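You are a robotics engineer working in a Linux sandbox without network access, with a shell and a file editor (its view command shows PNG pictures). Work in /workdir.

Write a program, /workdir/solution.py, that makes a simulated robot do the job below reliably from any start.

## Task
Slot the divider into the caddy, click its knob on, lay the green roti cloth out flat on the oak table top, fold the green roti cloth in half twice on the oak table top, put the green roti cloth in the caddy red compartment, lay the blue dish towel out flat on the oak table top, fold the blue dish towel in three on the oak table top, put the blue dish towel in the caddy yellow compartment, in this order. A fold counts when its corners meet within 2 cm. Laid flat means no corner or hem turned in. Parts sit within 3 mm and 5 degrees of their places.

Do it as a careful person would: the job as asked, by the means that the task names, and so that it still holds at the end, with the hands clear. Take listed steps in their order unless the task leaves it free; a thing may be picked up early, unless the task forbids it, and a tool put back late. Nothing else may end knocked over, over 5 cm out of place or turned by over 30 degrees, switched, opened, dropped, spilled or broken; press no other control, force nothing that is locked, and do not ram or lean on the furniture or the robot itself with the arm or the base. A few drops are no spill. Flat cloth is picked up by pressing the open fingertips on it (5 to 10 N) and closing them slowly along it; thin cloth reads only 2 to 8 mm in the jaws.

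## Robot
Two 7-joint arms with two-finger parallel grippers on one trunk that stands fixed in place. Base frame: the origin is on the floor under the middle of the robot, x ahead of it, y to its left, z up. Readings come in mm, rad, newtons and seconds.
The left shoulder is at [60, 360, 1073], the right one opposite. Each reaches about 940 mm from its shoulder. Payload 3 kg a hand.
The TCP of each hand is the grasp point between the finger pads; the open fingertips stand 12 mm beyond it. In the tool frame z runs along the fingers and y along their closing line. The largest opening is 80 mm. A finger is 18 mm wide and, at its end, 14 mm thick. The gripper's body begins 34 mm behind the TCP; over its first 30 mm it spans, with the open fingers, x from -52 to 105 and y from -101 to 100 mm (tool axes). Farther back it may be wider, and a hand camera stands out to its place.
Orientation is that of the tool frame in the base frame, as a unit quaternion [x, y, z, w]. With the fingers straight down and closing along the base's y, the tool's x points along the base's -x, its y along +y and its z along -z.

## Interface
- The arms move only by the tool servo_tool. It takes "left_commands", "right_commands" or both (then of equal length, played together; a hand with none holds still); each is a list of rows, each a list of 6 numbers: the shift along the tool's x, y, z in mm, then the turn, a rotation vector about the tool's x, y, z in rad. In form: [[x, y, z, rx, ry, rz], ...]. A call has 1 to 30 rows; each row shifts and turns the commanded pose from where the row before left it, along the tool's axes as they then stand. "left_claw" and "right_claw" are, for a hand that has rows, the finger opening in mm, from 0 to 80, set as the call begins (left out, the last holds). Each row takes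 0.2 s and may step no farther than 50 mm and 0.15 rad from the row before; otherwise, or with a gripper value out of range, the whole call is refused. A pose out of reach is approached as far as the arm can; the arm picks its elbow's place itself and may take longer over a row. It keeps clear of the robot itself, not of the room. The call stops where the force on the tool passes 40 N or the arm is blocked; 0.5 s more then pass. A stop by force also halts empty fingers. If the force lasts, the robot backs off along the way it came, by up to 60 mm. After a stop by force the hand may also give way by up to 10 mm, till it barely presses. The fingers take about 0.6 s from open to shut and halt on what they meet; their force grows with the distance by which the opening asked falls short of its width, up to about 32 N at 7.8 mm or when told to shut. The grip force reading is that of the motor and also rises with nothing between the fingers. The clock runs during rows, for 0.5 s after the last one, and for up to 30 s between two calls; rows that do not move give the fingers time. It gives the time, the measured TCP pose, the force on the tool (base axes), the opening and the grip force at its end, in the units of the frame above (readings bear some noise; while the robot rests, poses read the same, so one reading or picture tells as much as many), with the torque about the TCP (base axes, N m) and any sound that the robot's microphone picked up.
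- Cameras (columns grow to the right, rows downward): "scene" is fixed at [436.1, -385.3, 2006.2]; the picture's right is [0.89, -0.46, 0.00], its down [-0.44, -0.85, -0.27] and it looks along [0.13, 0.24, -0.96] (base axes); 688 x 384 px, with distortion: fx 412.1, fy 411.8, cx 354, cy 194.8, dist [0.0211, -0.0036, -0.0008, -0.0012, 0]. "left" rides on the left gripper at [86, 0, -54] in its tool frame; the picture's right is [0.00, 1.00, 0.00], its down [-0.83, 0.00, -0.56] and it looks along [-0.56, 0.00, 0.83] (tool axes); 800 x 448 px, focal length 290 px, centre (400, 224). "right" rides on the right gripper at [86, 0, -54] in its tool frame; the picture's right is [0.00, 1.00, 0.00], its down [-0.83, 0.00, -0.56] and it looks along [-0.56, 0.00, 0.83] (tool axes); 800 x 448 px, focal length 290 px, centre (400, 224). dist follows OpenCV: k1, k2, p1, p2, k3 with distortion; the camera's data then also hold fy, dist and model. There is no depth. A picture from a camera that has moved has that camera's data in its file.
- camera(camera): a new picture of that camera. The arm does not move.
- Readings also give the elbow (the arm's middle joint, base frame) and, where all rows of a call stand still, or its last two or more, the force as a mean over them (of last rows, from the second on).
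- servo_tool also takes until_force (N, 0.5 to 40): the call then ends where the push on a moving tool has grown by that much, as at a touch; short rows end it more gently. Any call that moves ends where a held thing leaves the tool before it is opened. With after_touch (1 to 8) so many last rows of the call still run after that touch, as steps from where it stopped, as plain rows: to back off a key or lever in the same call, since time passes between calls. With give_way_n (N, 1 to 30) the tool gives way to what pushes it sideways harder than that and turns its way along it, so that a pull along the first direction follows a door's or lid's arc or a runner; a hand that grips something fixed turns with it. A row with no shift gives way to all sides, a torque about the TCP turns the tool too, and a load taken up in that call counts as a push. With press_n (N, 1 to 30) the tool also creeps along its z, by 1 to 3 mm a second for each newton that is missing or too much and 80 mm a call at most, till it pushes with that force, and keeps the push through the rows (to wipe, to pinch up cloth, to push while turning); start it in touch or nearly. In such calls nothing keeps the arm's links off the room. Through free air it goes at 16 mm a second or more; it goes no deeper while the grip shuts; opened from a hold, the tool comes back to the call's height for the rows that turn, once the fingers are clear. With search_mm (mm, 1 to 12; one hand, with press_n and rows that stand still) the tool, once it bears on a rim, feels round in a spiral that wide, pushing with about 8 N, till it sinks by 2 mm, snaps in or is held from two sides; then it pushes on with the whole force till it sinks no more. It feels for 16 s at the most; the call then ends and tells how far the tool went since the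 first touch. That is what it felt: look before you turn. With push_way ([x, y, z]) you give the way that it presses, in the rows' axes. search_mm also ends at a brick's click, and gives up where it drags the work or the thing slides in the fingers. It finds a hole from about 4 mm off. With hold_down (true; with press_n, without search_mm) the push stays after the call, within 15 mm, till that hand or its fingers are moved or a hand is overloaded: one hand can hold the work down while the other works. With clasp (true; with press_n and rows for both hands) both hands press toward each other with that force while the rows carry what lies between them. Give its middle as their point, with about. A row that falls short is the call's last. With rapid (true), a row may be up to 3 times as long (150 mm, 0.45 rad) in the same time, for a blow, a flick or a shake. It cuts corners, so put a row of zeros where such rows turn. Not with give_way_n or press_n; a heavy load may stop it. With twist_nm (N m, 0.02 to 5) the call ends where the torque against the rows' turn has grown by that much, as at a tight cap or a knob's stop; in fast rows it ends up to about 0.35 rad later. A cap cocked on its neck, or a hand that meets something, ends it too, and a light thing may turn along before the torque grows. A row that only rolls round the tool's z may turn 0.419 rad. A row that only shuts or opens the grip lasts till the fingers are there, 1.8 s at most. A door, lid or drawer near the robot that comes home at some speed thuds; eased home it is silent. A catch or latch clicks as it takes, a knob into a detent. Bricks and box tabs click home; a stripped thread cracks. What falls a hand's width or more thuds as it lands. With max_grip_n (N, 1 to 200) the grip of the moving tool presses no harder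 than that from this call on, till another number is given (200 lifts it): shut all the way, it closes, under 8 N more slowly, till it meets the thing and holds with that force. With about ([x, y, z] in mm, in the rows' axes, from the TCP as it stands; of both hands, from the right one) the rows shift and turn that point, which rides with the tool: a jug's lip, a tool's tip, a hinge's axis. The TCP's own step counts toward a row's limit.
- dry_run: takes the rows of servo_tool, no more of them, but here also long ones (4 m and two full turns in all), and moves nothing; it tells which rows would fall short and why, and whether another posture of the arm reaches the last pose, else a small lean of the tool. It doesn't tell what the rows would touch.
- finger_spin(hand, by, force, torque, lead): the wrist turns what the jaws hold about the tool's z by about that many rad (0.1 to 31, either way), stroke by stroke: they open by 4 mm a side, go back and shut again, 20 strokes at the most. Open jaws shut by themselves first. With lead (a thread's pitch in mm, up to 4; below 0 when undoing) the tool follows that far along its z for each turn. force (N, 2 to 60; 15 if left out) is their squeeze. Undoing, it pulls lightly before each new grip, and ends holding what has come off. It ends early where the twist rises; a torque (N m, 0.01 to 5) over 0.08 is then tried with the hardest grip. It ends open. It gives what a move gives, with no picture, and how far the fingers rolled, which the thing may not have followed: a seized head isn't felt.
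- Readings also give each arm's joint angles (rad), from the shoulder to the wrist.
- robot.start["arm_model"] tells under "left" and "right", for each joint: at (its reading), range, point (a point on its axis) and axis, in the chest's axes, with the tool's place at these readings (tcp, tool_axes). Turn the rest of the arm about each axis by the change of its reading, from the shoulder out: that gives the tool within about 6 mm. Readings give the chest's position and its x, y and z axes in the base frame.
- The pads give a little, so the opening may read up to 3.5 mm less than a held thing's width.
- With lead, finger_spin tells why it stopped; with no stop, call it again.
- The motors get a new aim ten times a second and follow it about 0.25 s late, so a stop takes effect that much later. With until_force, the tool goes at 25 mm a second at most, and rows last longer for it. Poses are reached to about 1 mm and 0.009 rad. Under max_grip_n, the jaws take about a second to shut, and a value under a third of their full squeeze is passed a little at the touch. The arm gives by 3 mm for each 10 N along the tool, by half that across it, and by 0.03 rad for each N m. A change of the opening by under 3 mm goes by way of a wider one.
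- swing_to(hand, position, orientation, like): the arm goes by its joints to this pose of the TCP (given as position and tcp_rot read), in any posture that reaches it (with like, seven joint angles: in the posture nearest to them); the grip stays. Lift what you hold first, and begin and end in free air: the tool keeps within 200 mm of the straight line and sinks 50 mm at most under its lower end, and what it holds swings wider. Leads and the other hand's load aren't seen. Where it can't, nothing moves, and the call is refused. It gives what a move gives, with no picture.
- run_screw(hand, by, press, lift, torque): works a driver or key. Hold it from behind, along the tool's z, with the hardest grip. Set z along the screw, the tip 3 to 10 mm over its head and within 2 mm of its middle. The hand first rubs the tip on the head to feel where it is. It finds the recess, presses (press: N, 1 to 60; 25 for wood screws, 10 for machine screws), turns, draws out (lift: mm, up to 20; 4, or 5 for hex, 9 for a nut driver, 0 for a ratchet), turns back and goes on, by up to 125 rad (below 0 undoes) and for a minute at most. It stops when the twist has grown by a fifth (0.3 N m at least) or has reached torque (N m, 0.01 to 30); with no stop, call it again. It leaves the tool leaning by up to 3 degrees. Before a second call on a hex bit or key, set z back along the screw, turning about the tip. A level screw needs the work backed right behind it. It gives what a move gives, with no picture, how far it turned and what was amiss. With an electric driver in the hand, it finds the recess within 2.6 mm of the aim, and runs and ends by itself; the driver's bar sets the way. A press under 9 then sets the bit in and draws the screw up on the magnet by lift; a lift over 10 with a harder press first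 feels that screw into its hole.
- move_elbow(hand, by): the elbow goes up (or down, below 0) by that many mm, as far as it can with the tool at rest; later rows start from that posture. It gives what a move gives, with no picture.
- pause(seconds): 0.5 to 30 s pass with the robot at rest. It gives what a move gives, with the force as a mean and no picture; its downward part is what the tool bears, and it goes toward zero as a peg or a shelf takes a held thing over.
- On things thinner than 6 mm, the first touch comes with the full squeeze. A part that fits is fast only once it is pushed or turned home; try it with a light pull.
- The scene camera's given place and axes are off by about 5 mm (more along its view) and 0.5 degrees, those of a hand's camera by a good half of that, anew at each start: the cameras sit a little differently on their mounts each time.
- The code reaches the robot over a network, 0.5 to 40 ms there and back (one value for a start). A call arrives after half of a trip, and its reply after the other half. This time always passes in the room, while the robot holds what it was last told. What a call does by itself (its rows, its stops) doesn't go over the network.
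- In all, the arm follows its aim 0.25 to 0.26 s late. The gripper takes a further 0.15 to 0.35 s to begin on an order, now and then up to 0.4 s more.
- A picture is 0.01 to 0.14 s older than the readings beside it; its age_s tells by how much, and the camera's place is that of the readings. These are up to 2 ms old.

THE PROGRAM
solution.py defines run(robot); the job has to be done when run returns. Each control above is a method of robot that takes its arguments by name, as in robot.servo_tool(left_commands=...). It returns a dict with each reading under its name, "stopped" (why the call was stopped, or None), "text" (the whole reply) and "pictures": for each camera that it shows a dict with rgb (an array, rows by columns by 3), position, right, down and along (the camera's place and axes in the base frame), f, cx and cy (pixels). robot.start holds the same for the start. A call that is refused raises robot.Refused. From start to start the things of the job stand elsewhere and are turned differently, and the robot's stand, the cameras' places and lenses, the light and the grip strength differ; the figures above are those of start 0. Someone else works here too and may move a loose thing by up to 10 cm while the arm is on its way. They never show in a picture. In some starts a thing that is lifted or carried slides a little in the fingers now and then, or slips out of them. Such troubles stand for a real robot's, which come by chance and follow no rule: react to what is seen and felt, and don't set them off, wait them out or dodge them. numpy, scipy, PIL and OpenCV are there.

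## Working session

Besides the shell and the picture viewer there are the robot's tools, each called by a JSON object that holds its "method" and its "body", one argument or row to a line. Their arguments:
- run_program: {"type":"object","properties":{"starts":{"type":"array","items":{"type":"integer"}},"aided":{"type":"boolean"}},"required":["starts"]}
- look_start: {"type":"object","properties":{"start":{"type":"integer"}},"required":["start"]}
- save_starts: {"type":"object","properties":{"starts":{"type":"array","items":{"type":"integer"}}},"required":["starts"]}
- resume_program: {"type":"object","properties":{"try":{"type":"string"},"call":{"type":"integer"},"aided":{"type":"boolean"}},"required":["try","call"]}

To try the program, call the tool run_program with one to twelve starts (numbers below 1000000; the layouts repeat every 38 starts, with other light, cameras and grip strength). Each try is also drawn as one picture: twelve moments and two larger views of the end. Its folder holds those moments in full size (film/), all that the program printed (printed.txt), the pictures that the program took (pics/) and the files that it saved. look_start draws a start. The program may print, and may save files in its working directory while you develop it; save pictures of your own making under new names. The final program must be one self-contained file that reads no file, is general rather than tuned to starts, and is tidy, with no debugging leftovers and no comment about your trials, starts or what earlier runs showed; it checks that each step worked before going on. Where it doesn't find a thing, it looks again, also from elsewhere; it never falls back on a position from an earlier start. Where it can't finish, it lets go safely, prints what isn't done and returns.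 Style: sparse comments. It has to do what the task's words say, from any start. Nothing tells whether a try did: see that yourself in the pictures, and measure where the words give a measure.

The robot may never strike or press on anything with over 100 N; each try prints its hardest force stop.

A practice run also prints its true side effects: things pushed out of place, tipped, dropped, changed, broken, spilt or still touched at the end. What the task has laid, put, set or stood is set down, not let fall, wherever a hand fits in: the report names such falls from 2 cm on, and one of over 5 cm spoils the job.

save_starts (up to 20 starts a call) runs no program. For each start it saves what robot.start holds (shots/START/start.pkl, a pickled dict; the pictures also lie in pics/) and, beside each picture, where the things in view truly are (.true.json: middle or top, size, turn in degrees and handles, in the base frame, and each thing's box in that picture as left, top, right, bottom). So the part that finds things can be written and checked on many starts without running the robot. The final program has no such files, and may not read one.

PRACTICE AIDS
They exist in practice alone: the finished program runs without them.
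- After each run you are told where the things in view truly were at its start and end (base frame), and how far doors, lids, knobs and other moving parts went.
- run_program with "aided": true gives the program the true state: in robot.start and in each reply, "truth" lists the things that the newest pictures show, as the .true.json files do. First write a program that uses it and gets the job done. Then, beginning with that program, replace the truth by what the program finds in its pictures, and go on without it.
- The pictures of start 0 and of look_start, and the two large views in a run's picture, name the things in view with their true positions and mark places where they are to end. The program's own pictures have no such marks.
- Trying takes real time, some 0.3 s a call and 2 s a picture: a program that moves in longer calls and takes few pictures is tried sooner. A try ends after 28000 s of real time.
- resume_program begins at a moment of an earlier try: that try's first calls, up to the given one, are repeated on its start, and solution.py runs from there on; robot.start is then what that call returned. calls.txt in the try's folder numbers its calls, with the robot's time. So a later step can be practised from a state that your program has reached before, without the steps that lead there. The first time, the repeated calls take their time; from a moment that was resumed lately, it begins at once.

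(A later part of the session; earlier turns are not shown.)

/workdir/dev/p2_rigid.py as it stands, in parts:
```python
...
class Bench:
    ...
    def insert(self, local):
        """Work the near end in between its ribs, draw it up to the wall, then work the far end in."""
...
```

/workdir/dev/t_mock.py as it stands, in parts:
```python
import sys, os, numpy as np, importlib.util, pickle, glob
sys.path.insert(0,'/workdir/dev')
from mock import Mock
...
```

View /workdir/view/a.png

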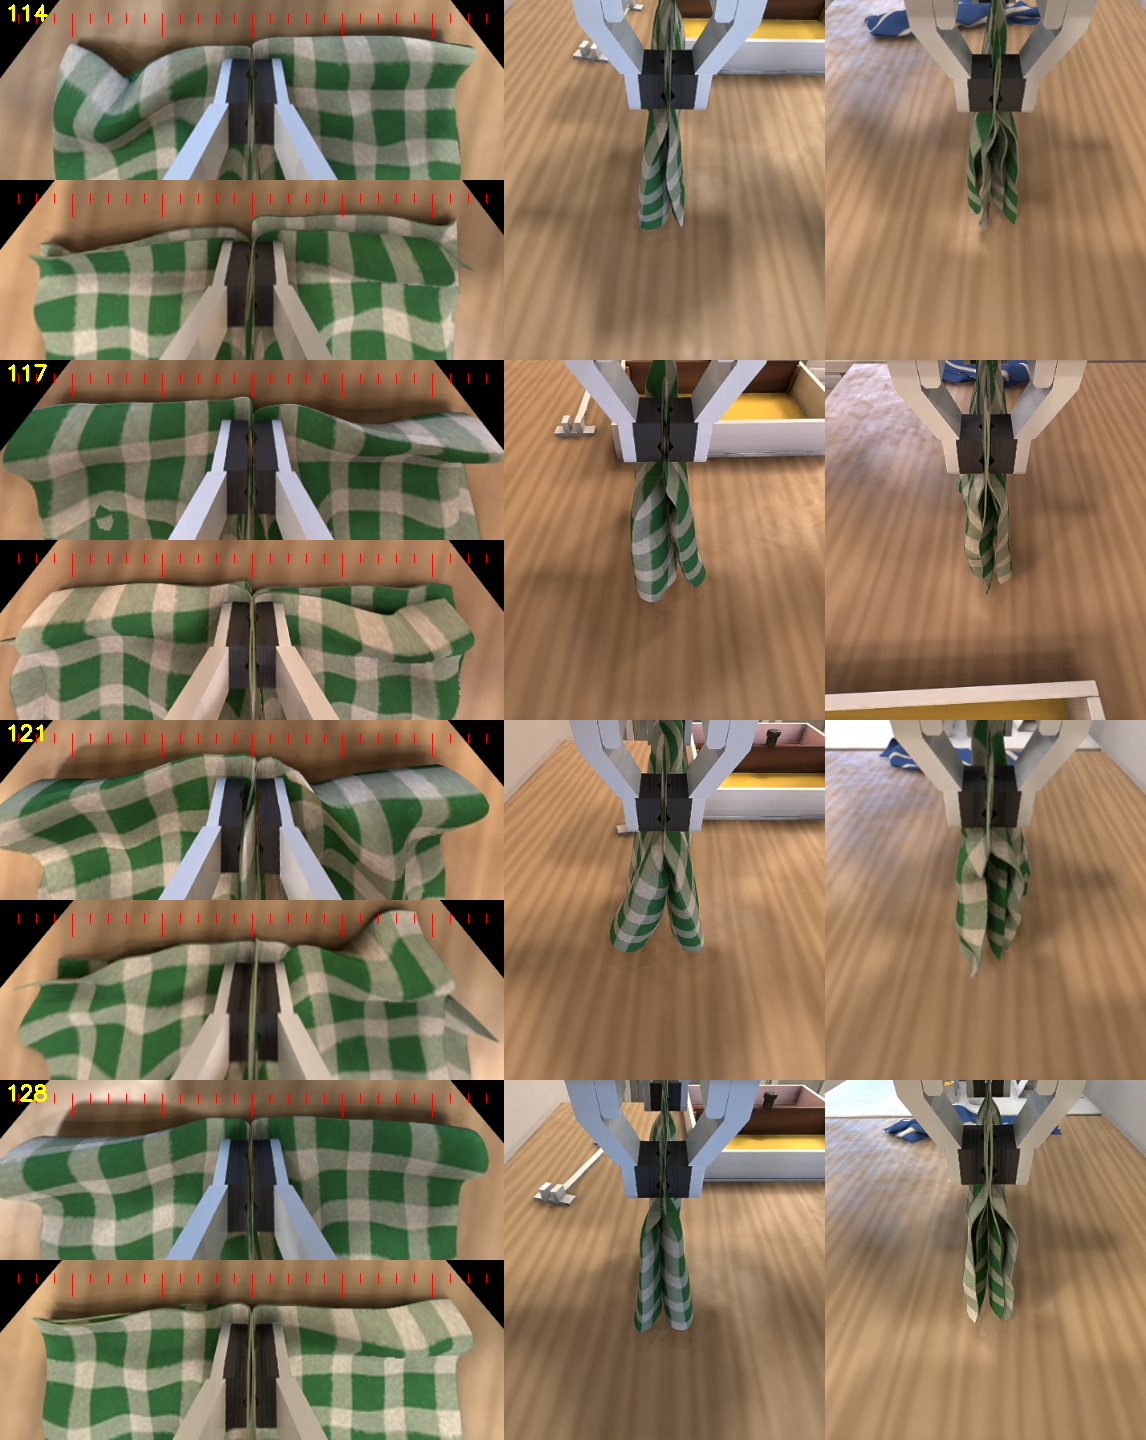

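View /workdir/view/b.png

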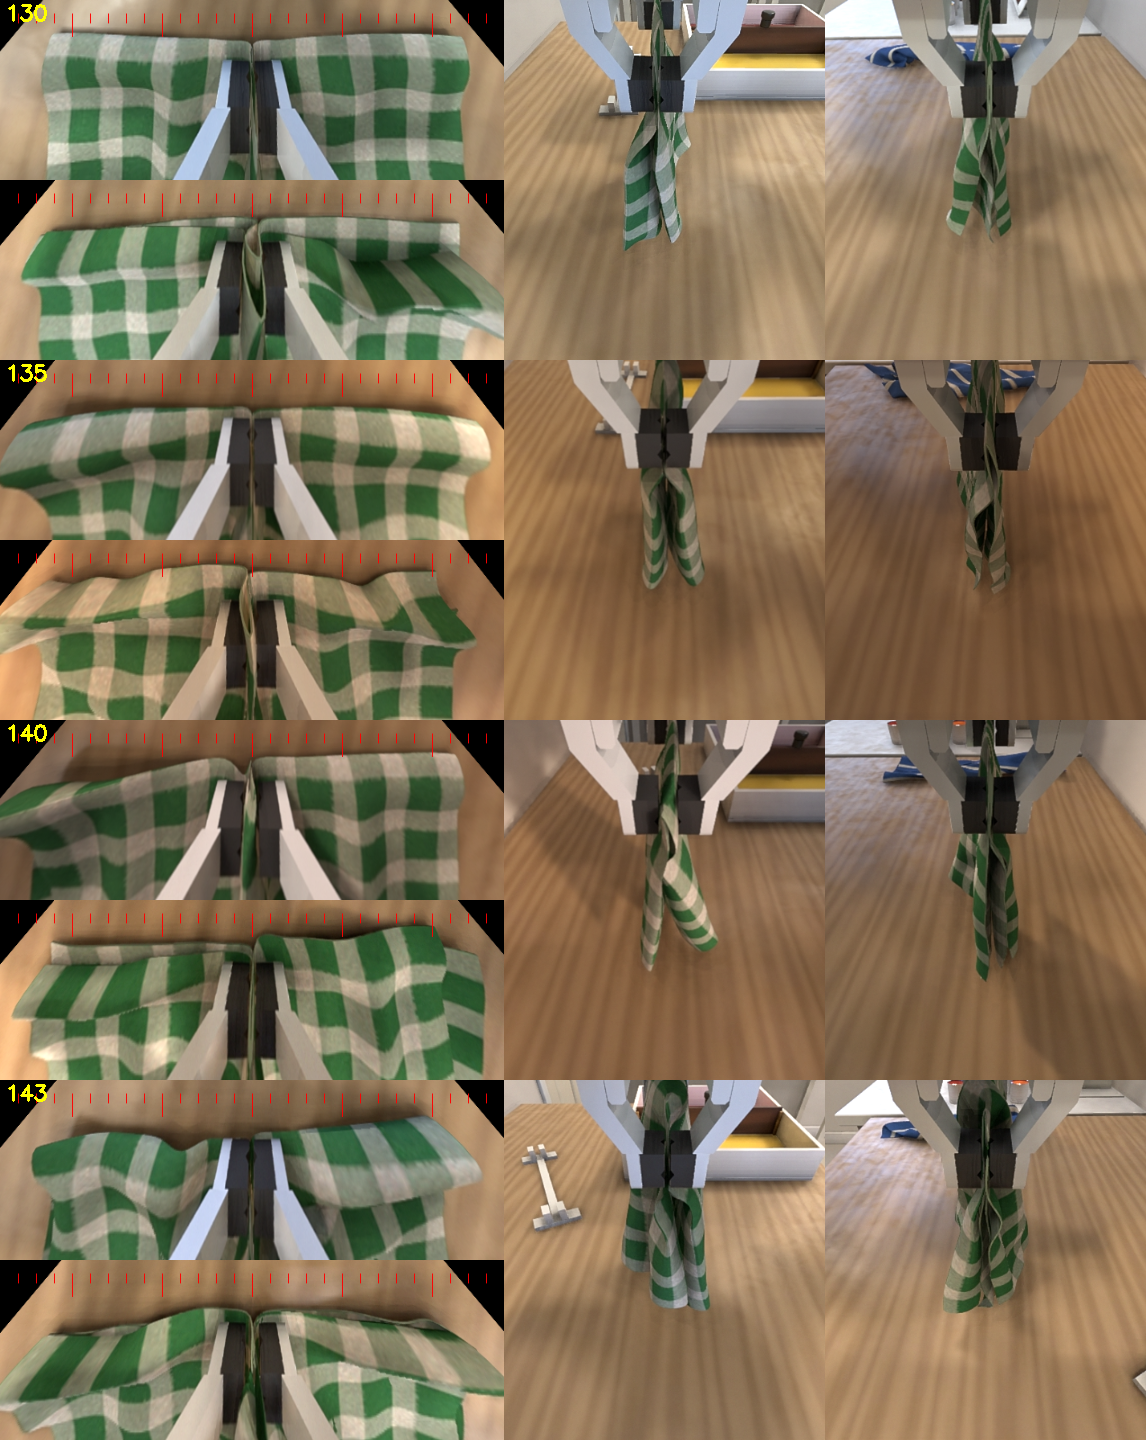

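```bash
cd /workdir; cat > /tmp/v.py <<'E'
import glob,cv2,numpy as np,sys
rows=[]
for s in (114,117,128,140,143):
    d='/workdir/runs/039_start%d'%s
    qs=sorted(glob.glob(d+'/q*.png'))
    ps=sorted(glob.glob(d+'/pics/*.png'))
    n=int(len(ps))
    log=open(d+'/log.txt').read().split('\n')
    k=[i for i,l in enumerate(log) if l.startswith('widths 70')][-1]
    looks=[l.split() for l in log[k:] if l.startswith('look')]
    first=int(looks[0][1])
    fs=[p for p in ps if int(p.split('/')[-1][:3]) in range(first-1,first+4)]
    print(s,[f.split('/')[-1] for f in fs], ps[-1])
    ims=[cv2.imread(f) for f in fs[:5]]
    ims=[np.clip(i*(210/np.percentile(i,98)),0,255).astype(np.uint8)[::-1,::-1][:,120:680] for i in ims]
    ims=[cv2.resize(i,(400,320)) for i in ims]
    while len(ims)<5: ims.append(ims[0]*0)
    r=np.hstack(ims); cv2.putText(r,d[-3:],(5,20),0,0.7,(0,255,255),2); rows.append(r)
cv2.imwrite('/workdir/view/a.png',np.vstack(rows))
E
python /tmp/v.py; grep -h -E '^(down|spread) t' runs/039_start1{14,40,43}/log.txt | tail -12 | cut -c1-420
```

```text
114 [] /workdir/runs/039_start114/pics/560_right.png
down t 43.1 [] ('l', [530.0, -40.2, 919.6], [-0.4, 0.4, -0.4], 80.1, array([-0.113,  0.445,  0.803,  2.183,  0.614,  0.339, -1.541])) ('r', [530.2, -371.4, 774.9], [0.6, 0.2, 0.6], 7.7, array([ 0.3  ,  0.428, -0.26 ,  2.45 ,  0.375,  0.298, -0.298]))
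down t 1017.8 ['stops so far: 1, the hardest at 40 N'] ('l', [498.7, 540.5, 976.9], [0.7, 0.6, -0.7], 69.4, array([-0.492, -0.086,  0.101,  2.436,  0.01 ,  0.791, -1.299])) ('r', [593.3, -281.8, 762.2], [-0.8, 0.9, 3.4], 4.7, array([ 0.014,  0.56 ,  0.113,  2.217, -0.176,  0.374,  1.84 ]))
spread t 1019.0 ['stops so far: 1, the hardest at 40 N'] ('l', [498.6, 540.5, 976.9], [0.1, 0.7, -0.3], 69.4, array([-0.492, -0.086,  0.101,  2.436,  0.01 ,  0.789, -1.299])) ('r', [627.7, -282.9, 761.1], [-3.1, -0.2, 3.1], 69.0, array([ 0.012,  0.623,  0.112,  2.091, -0.164,  0.436,  1.817]))
down t 39.7 ["stopped in row 7 (right hand): the force on the tool changed by as much as was asked; the commanded pose now lies on the row's line, as far along as the tool got"] ('l', [429.9, -39.4, 921.8], [0.1, 0.3, 0.7], 79.8, array([-0.045,  0.218,  0.874,  2.405,  1.077,  0.295, -1.792])) ('r', [430.3, -369.4, 774.3], [0.9, 0.1, -1.3], 7.7, array([ 0.44 ,  0.298, -0.318,  2.738,  0.616,  0.157, -0.475]))
down t 574.8 [] ('l', [372.0, -282.3, 755.5], [-0.1, 0.4, 1.7], 4.8, array([ 0.648,  1.091,  0.618,  1.403, -0.726,  0.883, -0.087])) ('r', [326.0, -757.7, 986.0], [-0.5, 1.2, 0.1], 70.0, array([-0.855, -0.094, -0.126,  2.417, -0.021,  0.81 , -0.661]))
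spread t 576.5 [] ('l', [337.8, -281.8, 753.7], [2.7, 0.3, -0.6], 70.3, array([ 0.668,  1.052,  0.614,  1.487, -0.737,  0.841, -0.017])) ('r', [326.1, -757.7, 986.0], [0.8, 0.5, 0.5], 70.0, array([-0.855, -0.094, -0.126,  2.417, -0.021,  0.81 , -0.661]))
down t 53.7 ["stopped in row 7 (right hand): the force on the tool changed by as much as was asked; the commanded pose now lies on the row's line, as far along as the tool got"] ('l', [630.2, 10.6, 923.2], [1.8, 0.0, 0.2], 79.9, array([-0.232,  0.606,  0.77 ,  1.951,  0.342,  0.504, -1.464])) ('r', [703.9, -321.0, 776.2], [-0.2, 0.2, -0.6], 7.9, array([-0.009,  0.768,  0.075,  1.714, -0.07 ,  0.771,  0.103]))
down t 770.6 [] ('l', [498.7, 540.1, 978.5], [0.0, -0.4, -0.2], 69.7, array([ 0.026, -0.094, -0.415,  2.431, -0.052,  0.803, -1.25 ])) ('r', [686.6, -231.6, 754.5], [-1.1, 1.0, 4.7], 6.5, array([ 0.08 ,  0.773,  0.124,  1.81 , -0.161,  0.578,  1.876]))
spread t 771.8 [] ('l', [498.6, 540.1, 978.6], [0.5, 0.5, 0.4], 69.7, array([ 0.026, -0.094, -0.415,  2.431, -0.052,  0.803, -1.25 ])) ('r', [720.5, -231.8, 752.9], [-3.3, -1.4, 4.9], 70.1, array([ 0.082,  0.853,  0.12 ,  1.656, -0.148,  0.646,  1.854]))Traceback (most recent call last):
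  File "/tmp/v.py", line 17, in <module>
    while len(ims)<5: ims.append(ims[0]*0)
                                 ~~~^^^
IndexError: list index out of range
```

View /workdir/view/a.png

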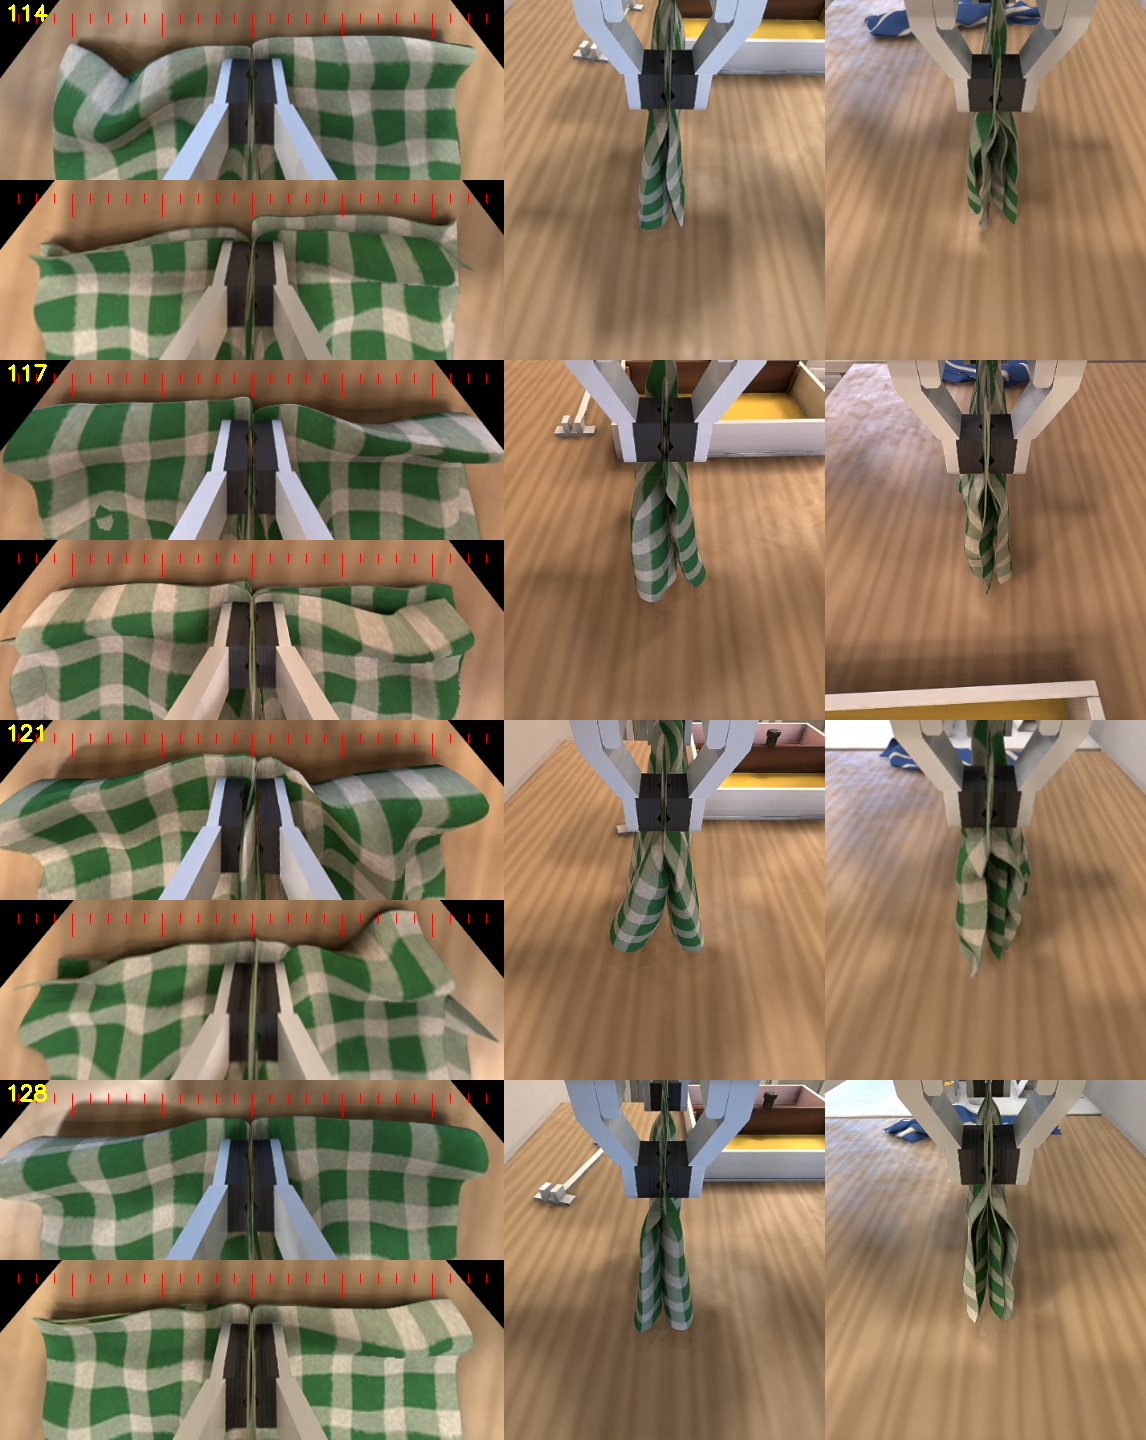

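```bash
cd /workdir; ls runs/039_start114/pics | head -8; ls runs/039_start114/pics/*.png | wc -l; ls runs/039_start114/k*.pkl | wc -l; tail -5 runs/039_start114/calls.txt | cut -c1-150; grep -c camera runs/039_start114/calls.txt; cat dev/x_id.py
```

```text
000_left.json
000_left.png
000_right.json
000_right.png
000_scene.json
000_scene.png
002_right.json
002_right.png
88
85
505 1041.5 s servo_tool
506 1042.3 s servo_tool
507 1044.7 s swing_to
508 1047.3 s swing_to
509 1048.0 s servo_tool
85

_L = [[632, 234, 447, -739], [479, 260, 546, -227], [661, 210, 606, -345], [568, 182, 643, -244], [474, 237, 655, -244], [602, 311, 600, -262], [525, 254, 522, -256], [501, 351, 641, -168], [526, 280, 485, -203], [524, 336, 526, -116], [592, 278, 389, -621], [502, 198, 339, -674], [580, 278, 387, -623], [502, 211, 474, -262], [539, 314, 388, -622], [440, 282, 668, -172], [570, 238, 594, -223], [622, 308, 649, -188], [483, 367, 566, -134], [617, 233, 614, -296], [502, 232, 366, -647], [559, 191, 610, -287], [648, 251, 575, -196], [653, 241, 504, -180], [502, 311, 577, -207], [479, 344, 584, -160], [606, 243, 512, -191], [489, 232, 515, -252], [592, 238, 340, -672], [599, 322, 571, -213], [628, 247, 477, -218], [479, 275, 628, -260], [598, 202, 341, -672], [520, 392, 606, -133], [507, 355, 405, -599], [525, 289, 541, -158], [533, 218, 364, -650], [472, 211, 636, -270]]


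def start_id(robot):
    s = robot.start
    return int(np.argmin(np.abs(np.array(_L) - (s["left_position"][:2] + s["right_position"][:2])).sum(1)))
```

```bash
cd /workdir; cat > dev/lk.py <<'E'
import glob,cv2,numpy as np
def pics(d): return [p for p in sorted(glob.glob(d+'/pics/*.png')) if not p.split('/')[-1].startswith('000')]
def look(d,n):
    i=cv2.imread(pics(d)[n-1]); return np.clip(i*(210/np.percentile(i,98)),0,255).astype(np.uint8)
def after(d,key,which=-1):
    log=open(d+'/log.txt').read().split('\n')
    k=[i for i,l in enumerate(log) if l.startswith(key)][which]
    return int([l.split() for l in log[k:] if l.startswith('look')][0][1])
E
cat > /tmp/v.py <<'E'
import sys; sys.path.insert(0,'/workdir/dev')
from lk import *
rows=[]
for s in (114,117,128,140,143):
    d='/workdir/runs/039_start%d'%s
    n=after(d,'widths 70')
    ims=[cv2.resize(look(d,k)[::-1,::-1][:,120:680],(400,320)) for k in range(n-1,n+4)]
    r=np.hstack(ims); cv2.putText(r,d[-3:],(5,20),0,0.7,(0,255,255),2); rows.append(r)
cv2.imwrite('/workdir/view/a.png',np.vstack(rows))
E
python /tmp/v.py
```

```text
(no output)
```

View /workdir/view/a.png

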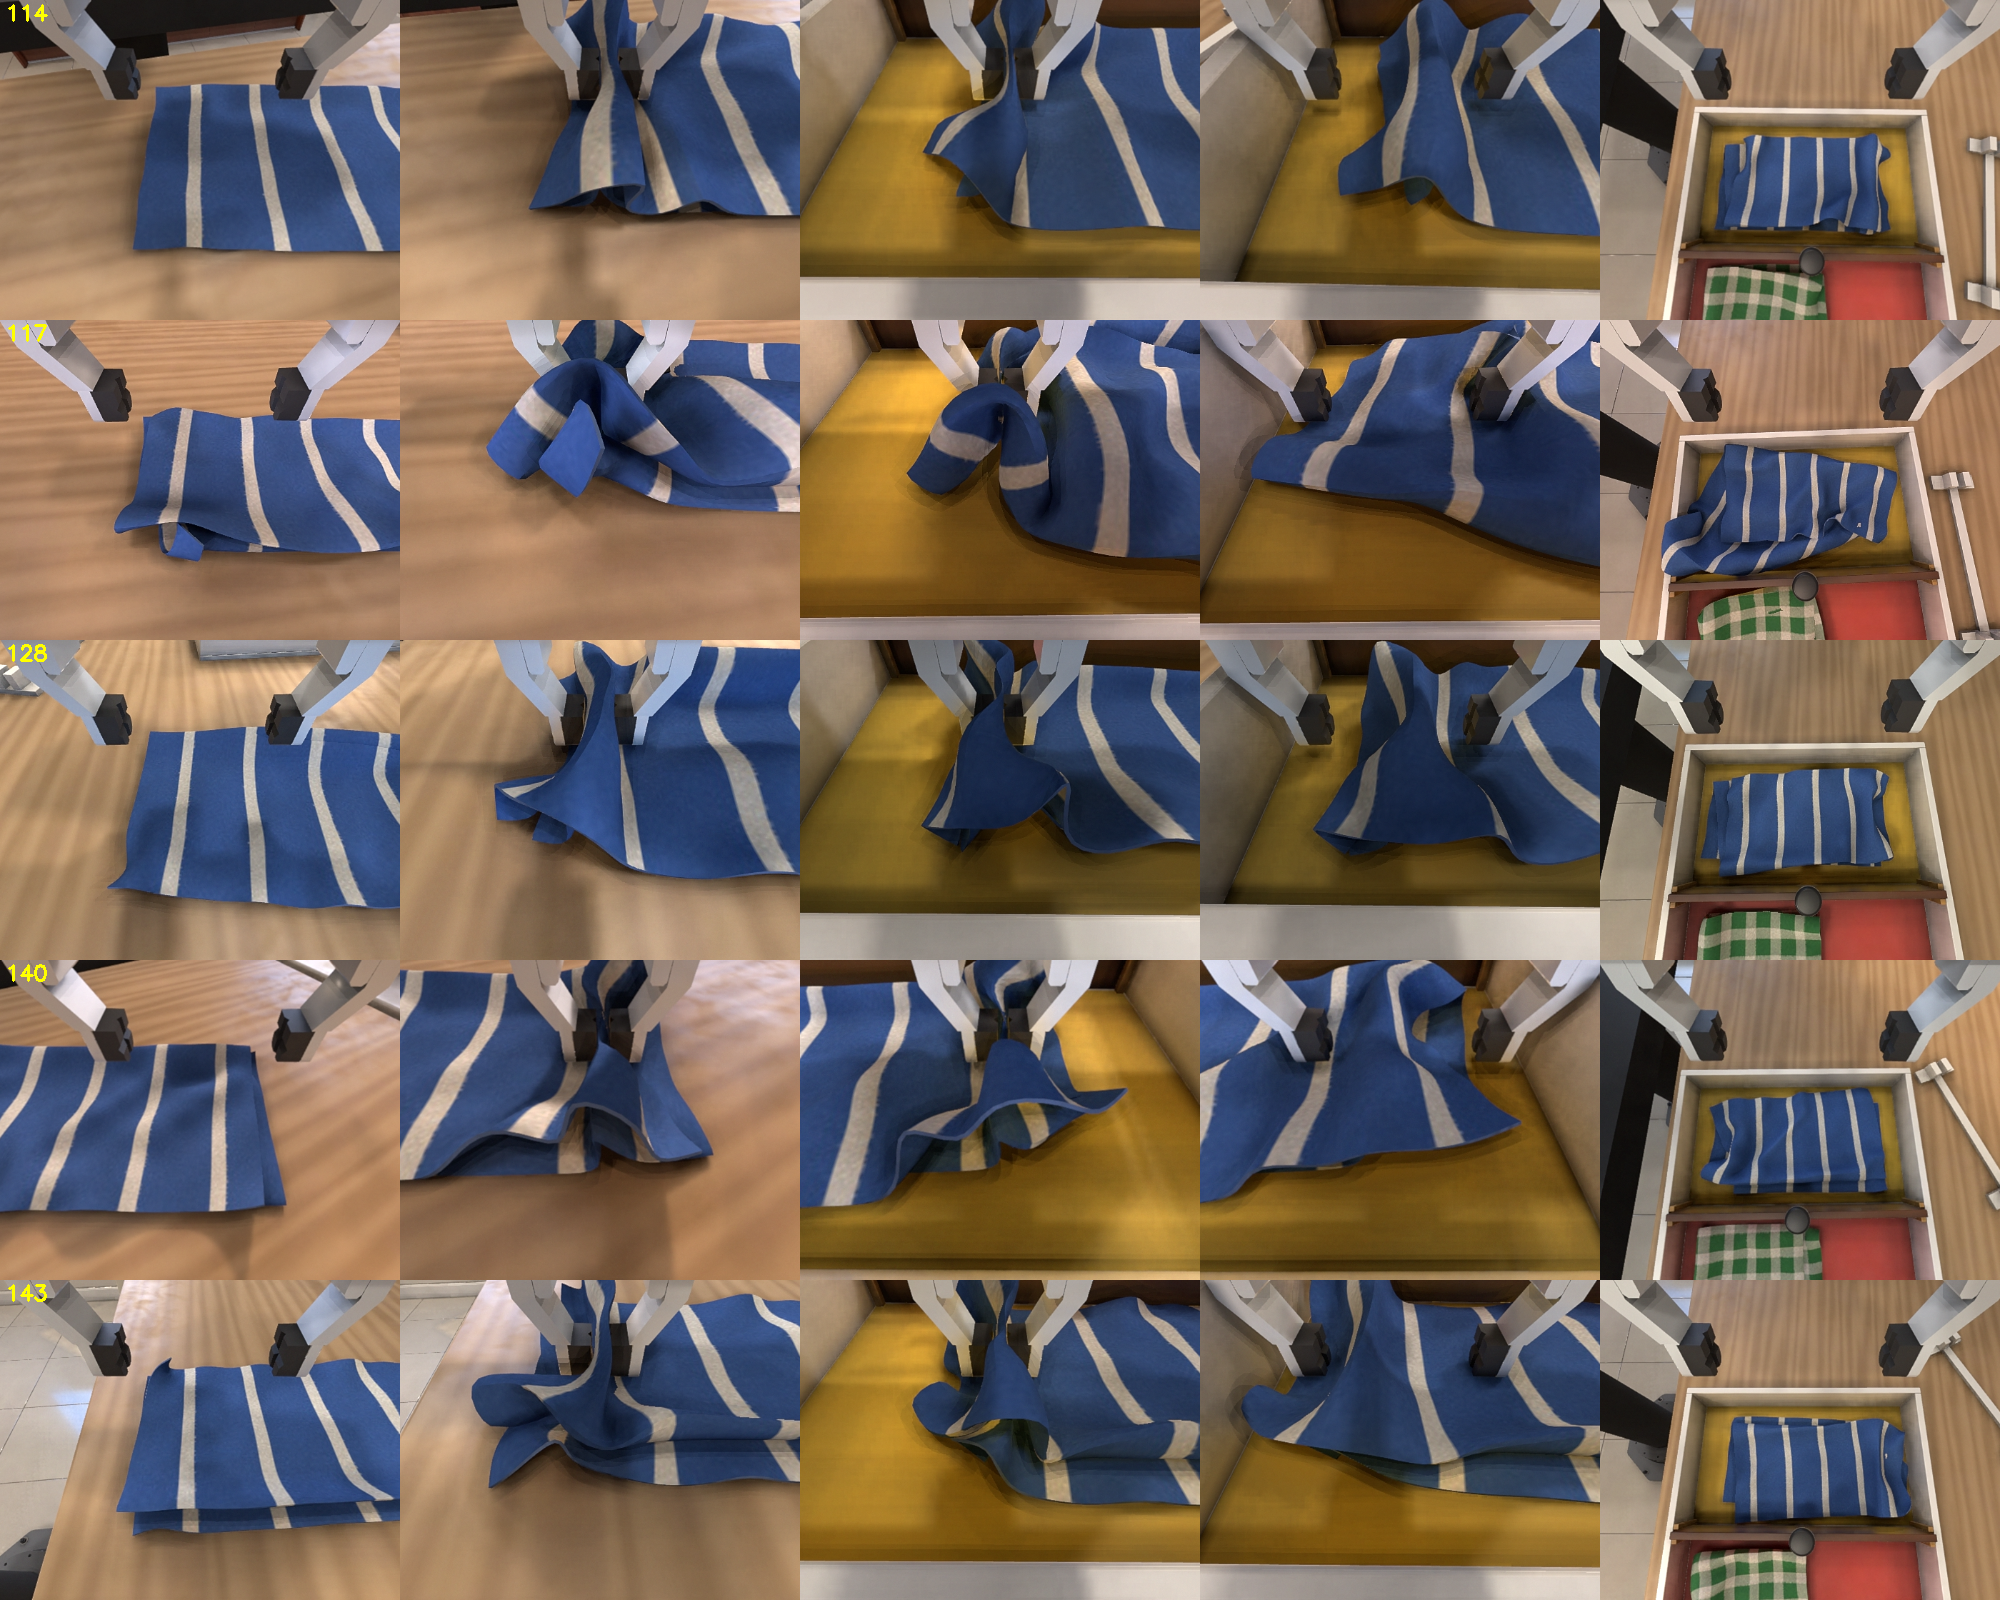

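```bash
cd /workdir; cat > /tmp/v.py <<'E'
import sys; sys.path.insert(0,'/workdir/dev')
from lk import *
rows=[]
for s in (121,140,143,130,128):
    d='/workdir/runs/039_start%d'%s
    n=after(d,'widths 76')
    ims=[cv2.resize(look(d,k)[::-1,::-1][30:290,240:560],(480,390),interpolation=cv2.INTER_CUBIC) for k in range(n,n+4)]
    r=np.hstack(ims); cv2.putText(r,d[-3:],(5,20),0,0.7,(0,255,255),2); rows.append(r)
cv2.imwrite('/workdir/view/a.png',np.vstack(rows))
E
python /tmp/v.py; grep -n -A28 "def stow" dev/old_p4_v1.py | head -90
```

```text
71:    def stow_solo(self, q, sides, opening=60, inset=20):
72-        a = self.arms
73-        lengthwise = self.bench.caddy[1][:2, 0]
74-        for side, sense in itertools.product(sides, (1, -1)):
75-            p = (q[side] + q[(side + 1) % 4]) / 2
76-            inward, length = unit(q.mean(0) - p), 2 * norm(q.mean(0) - p)
77-            g, ahead, hang = p + inset * inward, sense * lengthwise, length - inset - opening / 2
78-            yaws = heading(inward) - sense * math.pi / 2, heading(lengthwise) + math.pi / 2
79-            pose = lambda xy, z, k=1, tilt=0.0: {'right': a.stretched('right', over(xy, z), tool(yaws[k], tilt, heading(ahead)))}
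80-            end = self.bay(sense * min(length / 2 + 15 - inset, 100))
81-            start = end - ahead * (hang + 15)
82-            start = start + ahead * max(0, (self.bay(-sense * 112) - start) @ ahead)
83-            path = [pose(g + inward * hang * 0.3, hang * 0.6, 0), pose(g + inward * hang * 0.6, hang + 130, 0), pose(start, hang + 130)]
84-            down = [pose(start, hang + 14), pose(end - 15 * ahead, 42, 1, 0.2), pose(end, 30, 1, 0.4)]
85-            grip = pose(g, 0, 0)['right']
86-            a.move(a.rise(), {'left': ASIDE})
87-            if abs(a.roll('right', *grip)) < 2.7 and a.can(pose(g, 110, 0), pose(g, 0, 0), *path, *down):
88-                break
89-        else:
90-            print('NOPLAN', end=' ')  #dbg
91-            return False
92-        log('solo', side, sense, g, start, end)  #dbg
93-        self.peek = 1  #dbg
94-        held = any(self.pinch({'right': (g, grip[1])}, opening + more, 7) for more in (0, 5, 10))
95-        self.peek = 0  #dbg
96-        if not held:
97-            return False
98-        a.move(*path, step=28)
99-        a.hold(['right'], 3)
--
108:    def stow_duo(self, q, opening=60, inset=20):
109-        sides = sides_of(q)
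110-        i = int(sides[0] > sides[1])
111-        width = (sides[i] + sides[i + 2]) / 2
112-        hang, turned = width - inset - opening / 2, heading(self.bench.caddy[1][:, 0]) + math.pi
113-        for share, tilts in itertools.product((inset / width, 1 - inset / width), (vec(0.35, 0.35), vec(0.35, 0.15), vec(0.45, 0))):
114-            ends = crease(q, i, share, 20)
115-
116-            def stops(c, angle):
117-                out = perp(way(angle))
118-                if out @ (c - q.mean(0)) > 0:
119-                    return [(c - out * 30, angle, 55, 0), (c - out * 50, angle, hang + 110, 0), (self.bay(0, 230), turned, hang + 110, tilts), (self.bay(0, 50), turned, hang + 110, tilts),
120-                            (self.bay(0, 50), turned, hang + 14, tilts), (self.bay(0, -28), turned, 48, tilts), (self.bay(0, -48), turned, 31, tilts)]
121-            if self.drape(ends, stops, opening, 7):
122-                log('duo', tilts * 100)  #dbg
123-                self.last = self.bay()
124-                return True
125-        return False
126-
127:    def stowed(self):
128-        view = self.look_down('right', self.bay(), 300)
129-        self.bench.refit(view)
130-        fence = np.array([self.bench.inside(x * (HALF[0] - WALL - 2), y, 0)[:2] for x, y in zip((-1, 1, 1, -1), np.repeat(BAY[self.colour] + vec(2, -2), 2))])
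131-        s = Sheet(view, self.colour, self.bay() - 300, self.bay() + 300, TOP + FLOOR + 4, fence)
132-        if s.area:
133-            q, dents = s.quad()
134-            print('stowed', *np.int32(sides_of(q)), 'd%d' % dents.max(), end=' ')  #dbg
135-            draw(s, 'stowed')  #dbg
136-            return q
```

View /workdir/view/a.png

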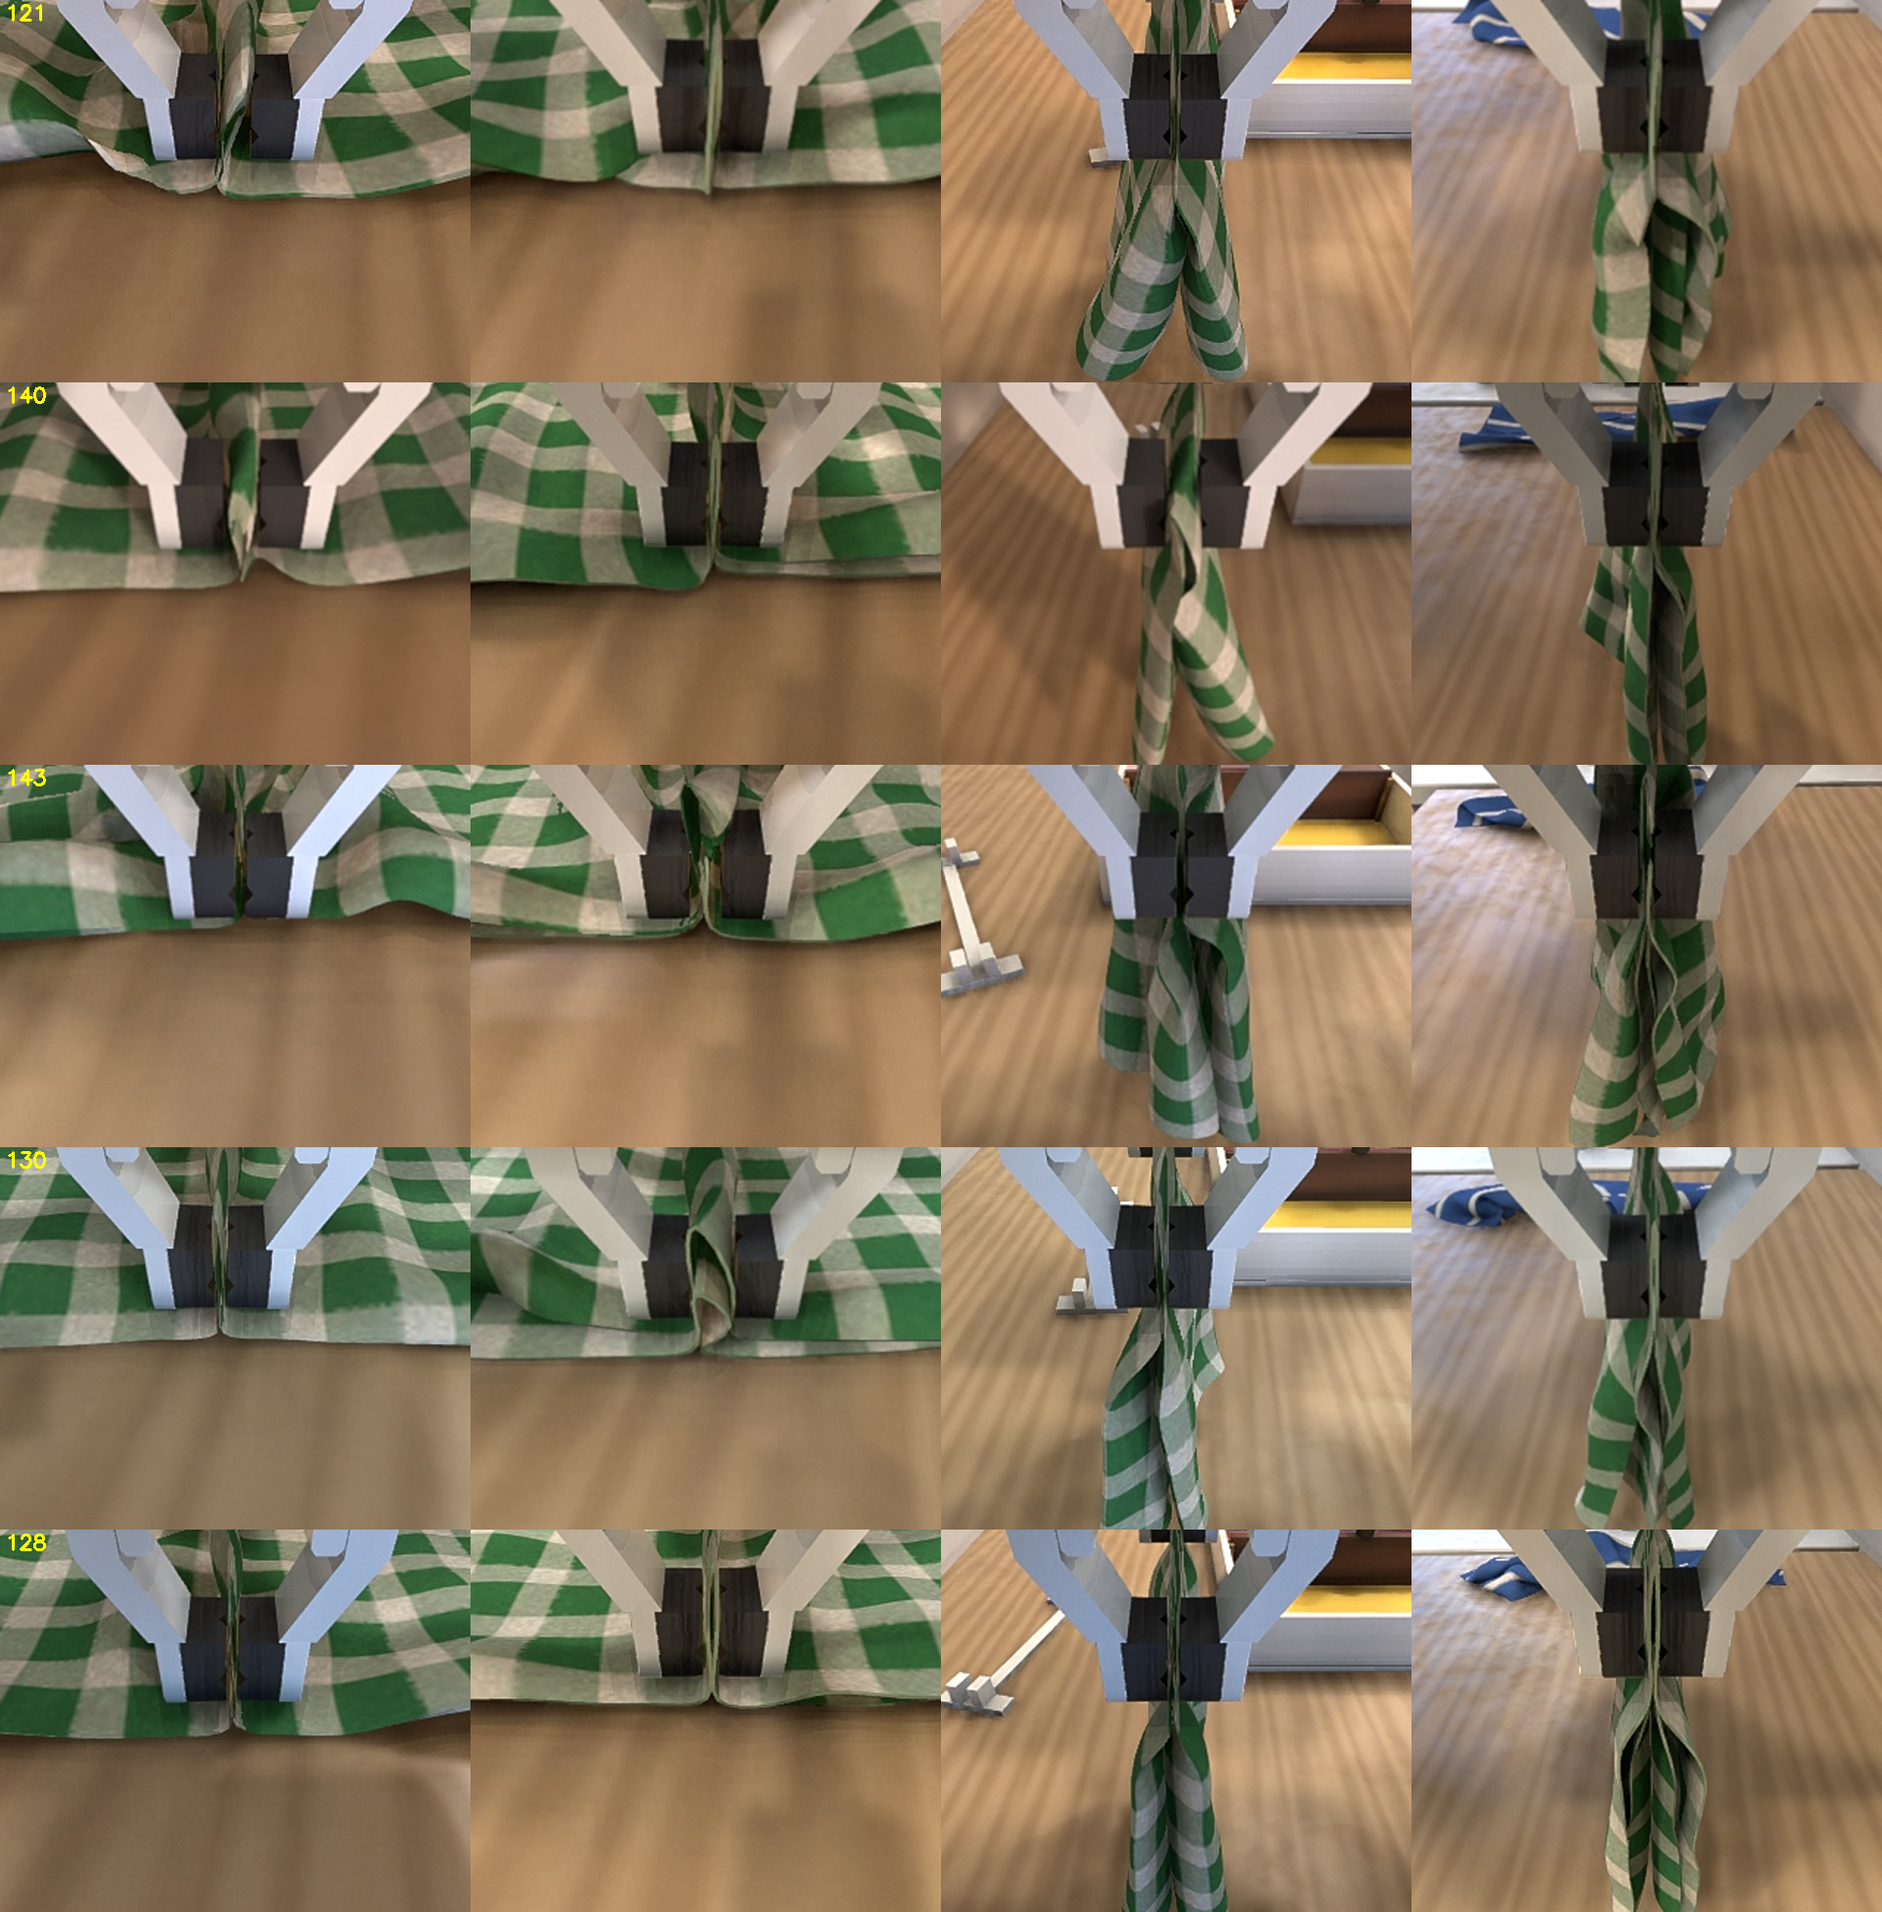

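```bash
cd /workdir; python dev/gv.py a 240 'pinch|fold|quarter|hang' 038_start88 038_start93 038_start99 038_start103 038_start109 038_start111; grep -n -A45 "def halve" dev/old_p4_v2.py | head -80; grep -h "^widths" runs/038_start{88,93,99,103,109,111}/log.txt | awk '{printf "%s ", $0}' | cut -c1-1500
```

```text
56:    def halve(self, q, sides, middle, bearing, margin, inset, opening):
57-        """Hang the cloth up by one side, lay its lower half down, turn back and lay the held corners on the free ones.
58-
59-        The hands stand along bearing for it; gives the way from the corners to the new crease."""
60-        a, half = self.arms, SIZE[self.colour][0] / 2
61-        tab = inset + opening / 2
62-        hang = 2 * half - tab
63-        facing = lambda centre, angle: np.sign(perp(way(angle)) @ (q.mean(0) - centre))
64-
65-        def back(hem, angle, sense):
66-            arc = (-0.04, 1.05, 0), (0.29, 0.88, 0), (0.61, 0.58, 0.1), (0.83, 0.36, 0.25)
67-            stops = [(half - 2 - x * (half - tab), z * (half - tab), tilt) for x, z, tilt in arc] + [(tab - 2, 25, 0.5)]
68-            return [(hem + x * sense * perp(way(angle)), angle, z, -sense * tilt) for x, z, tilt in stops]
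69-
70-        def route(centre, angle):
71-            sense, inward = facing(centre, angle), unit(q.mean(0) - centre)
72-            out = sense * perp(way(bearing))
73-            hem = middle - out * half / 2
74-            up = [(centre + x * inward, angle, z, 0) for x, z in ((20, 70), (110, hang + 45))]
75-            down = [(hem + x * out, bearing, hang + z, 0) for x, z in ((-53, 45), (-53, 16), (72, -14), (177, -119))]
76-            return up + down + back(hem, bearing, sense)
77-        plans = [(crease(q, k - 1, 1 - inset / (2 * half), margin), route) for k in sides]
78-        stops, span, splay = self.lift(plans, opening)
79-        sense, span = facing(*stops[0][:2]), span - 2
80-        out = sense * perp(way(bearing))
81-        a.move(*self.sweep(span, stops[:4], splay), step=32)
82-        a.hold(HANDS, 3)
83-        spy(self, 'hang')  #dbg
84-        a.move(*self.sweep(span, stops[3:7], splay), step=32)
85-        reach = max(margin, 14) + span / 2
86-        left, right = (self.free_corner(h, middle - out * half / 2 + SIDE[h] * reach * way(bearing), out, -SIDE[h] * way(bearing)) for h in HANDS)
87-        a.move(*self.sweep(span, stops[6:7] + back((left + right) / 2, heading(left - right), sense), splay), step=24)
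88-        say(a, 'laid')  #dbg
89-        spy(self, 'laid')  #dbg
90-        a.hold(HANDS, 2, claw=56)
91-        self.last = (left + right) / 2 + out * half / 2
92-        self.out = out  #dbg
93-        return out
94-
95:    def halve_twice(self, q):
96-        """Gives the corners of the packet and the side to lift it by."""
97-        self.halve(q, (1, 0, 3, 2), vec(max(580, self.edge + 170), max(self.border + 80, 60)), 0.05, self.margin, 14, 40)
98-        q = self.measure((144, 290), 18, 18, 370)
99-        near = self.edge < 360
100-        out = self.halve(q, (3, 1) if near else (1, 3), vec(max(self.edge + 210, 575) if near else 575, self.border + 70), math.pi / 2, 14, 16, 44)
101-        q = self.measure(PACKET['green'], 18, 18, 280)
102-        return q, [np.argmax((q + np.roll(q, -1, 0)) @ out)]
103-
104-    def in_three(self, q):
105-        """The crease two thirds along is carried over to the hem; gives the corners and the sides to lift it by."""
106-        side = 0 if norm(q[1] - q[0]) > norm(q[2] - q[1]) else 1
107-        hem = (q[side] + q[side - 1]) / 2
108-
109-        def arc(c, angle):
110-            ahead, r = unit(hem - c), norm(hem - c) / 2 - 23
111-            return [(c + ahead * r * (1 - math.cos(t)), angle, (r + 12) * math.sin(t) ** 0.9, 0)
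112-                    for t in np.linspace(0, math.pi, 11)[1:-1]] + [(c + ahead * 2 * r, angle, 14, 0)]
113-        stops, span, splay = self.lift([(crease(q, side, 2 / 3, 18), arc)], 50)
114-        self.arms.move(*self.sweep(span, stops, splay), step=26)
115-        self.arms.hold(HANDS, 3, claw=66)
116-        self.last = hem + 85 * unit(q.mean(0) - hem)
117-        q = self.measure(PACKET['blue'], 18, 20, 360)
118-        return q, np.argsort(sides_of(q))[:2]
119-
120-    def bay(self, x=0.0, y=0.0):
121-        return self.bench.inside(x, np.mean(BAY[self.colour]) + y, 0)[:2]
122-
123-    def look_into_bay(self):
124-        view = self.look_down('right', self.bay(0, -25), 300, 1.57)
125-        if not self.bench.refit(view):
126-            self.bench.find_caddy()
127-            view = self.look_down('right', self.bay(0, -25), 300, 1.57)
128-            self.bench.refit(view)
129-        return view
130-
131-    def stowing(self, q, side, inset, opening, h, sense, facing, back, tilt):
132-        """The grip, and the poses that bring the hanging packet over its compartment and lay it in there."""
133-        a = self.arms
134-        p, ahead = (q[side] + q[(side + 1) % 4]) / 2, sense * self.bench.caddy[1][:2, 0]
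135-        inward = perp(unit(q[(side + 1) % 4] - q[side]))
widths 42 [2.0] widths 42 [2.6] widths 40 [0.0, 2.5] widths 48 [2.4, 2.2] widths 40 [2.1, 2.3] widths 40 [1.9, 2.4] widths 44 [8.9, 1.7] widths 60 [6.6] widths 42 [2.5] widths 40 [2.7, 2.3] widths 40 [2.1, 2.0] widths 40 [2.2, 2.4] widths 40 [2.6, 1.7] widths 42 [2.5] widths 40 [1.9, 1.9] widths 40 [1.8, 2.0] widths 40 [2.3, 2.3] widths 40 [2.4, 2.5] widths 50 [2.7, 2.9] widths 70 [5.3] widths 70 [5.0] widths 42 [2.3] widths 42 [2.3] widths 40 [1.8, 1.8] widths 40 [3.3, 2.2] widths 40 [2.4, 1.9] widths 44 [2.5, 1.4] widths 60 [4.4] widths 42 [2.9] widths 40 [1.7, 2.9] widths 40 [2.5, 2.0] widths 40 [1.9, 2.7] widths 40 [2.7, 2.8] widths 50 [2.8, 2.7] widths 70 [5.8] widths 42 [5.2] widths 42 [3.0] widths 40 [2.1, 3.4] widths 40 [1.8, 1.8] widths 40 [1.8, 2.2] widths 40 [2.2, 2.1] widths 40 [1.6, 1.8] widths 40 [1.9, 1.8] widths 40 [2.2, 2.0] widths 40 [1.6, 1.8] widths 40 [1.9, 2.1] widths 44 [2.8, 0.0] widths 42 [3.2] widths 40 [2.3, 2.4] widths 40 [2.9, 2.5] widths 40 [1.8, 2.5] widths 40 [2.1, 2.9] widths 50 [2.4, 2.5] widths 70 [6.6] widths 70 [8.0] widths 70 [6.7] widths 42 [2.1] widths 42 [2.7] widths 40 [1.6, 3.5] widths 40 [2.1, 1.7] widths 40 [2.0, 2.1] widths 44 [1.7, 0.8] widths 42 [2.8] widths 40 [0.1, 3.2] widths 48 [2.3, 2.7] widths 40 [3.4, 2.6] widths 40 [2.4, 2.4] widths 50 [2.1, 3.2] widths 70 [8.5] widths 42 [1.9] widths 42 [4.6] widths 40 [2.1, 1.9] widths 40 [2.0, 2.5] widths 40 [2.1, 2.1] widths 44 [2.7, 2.7] widths 60 [4.4] widths 42 [2.7] widths 40 [2.
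```

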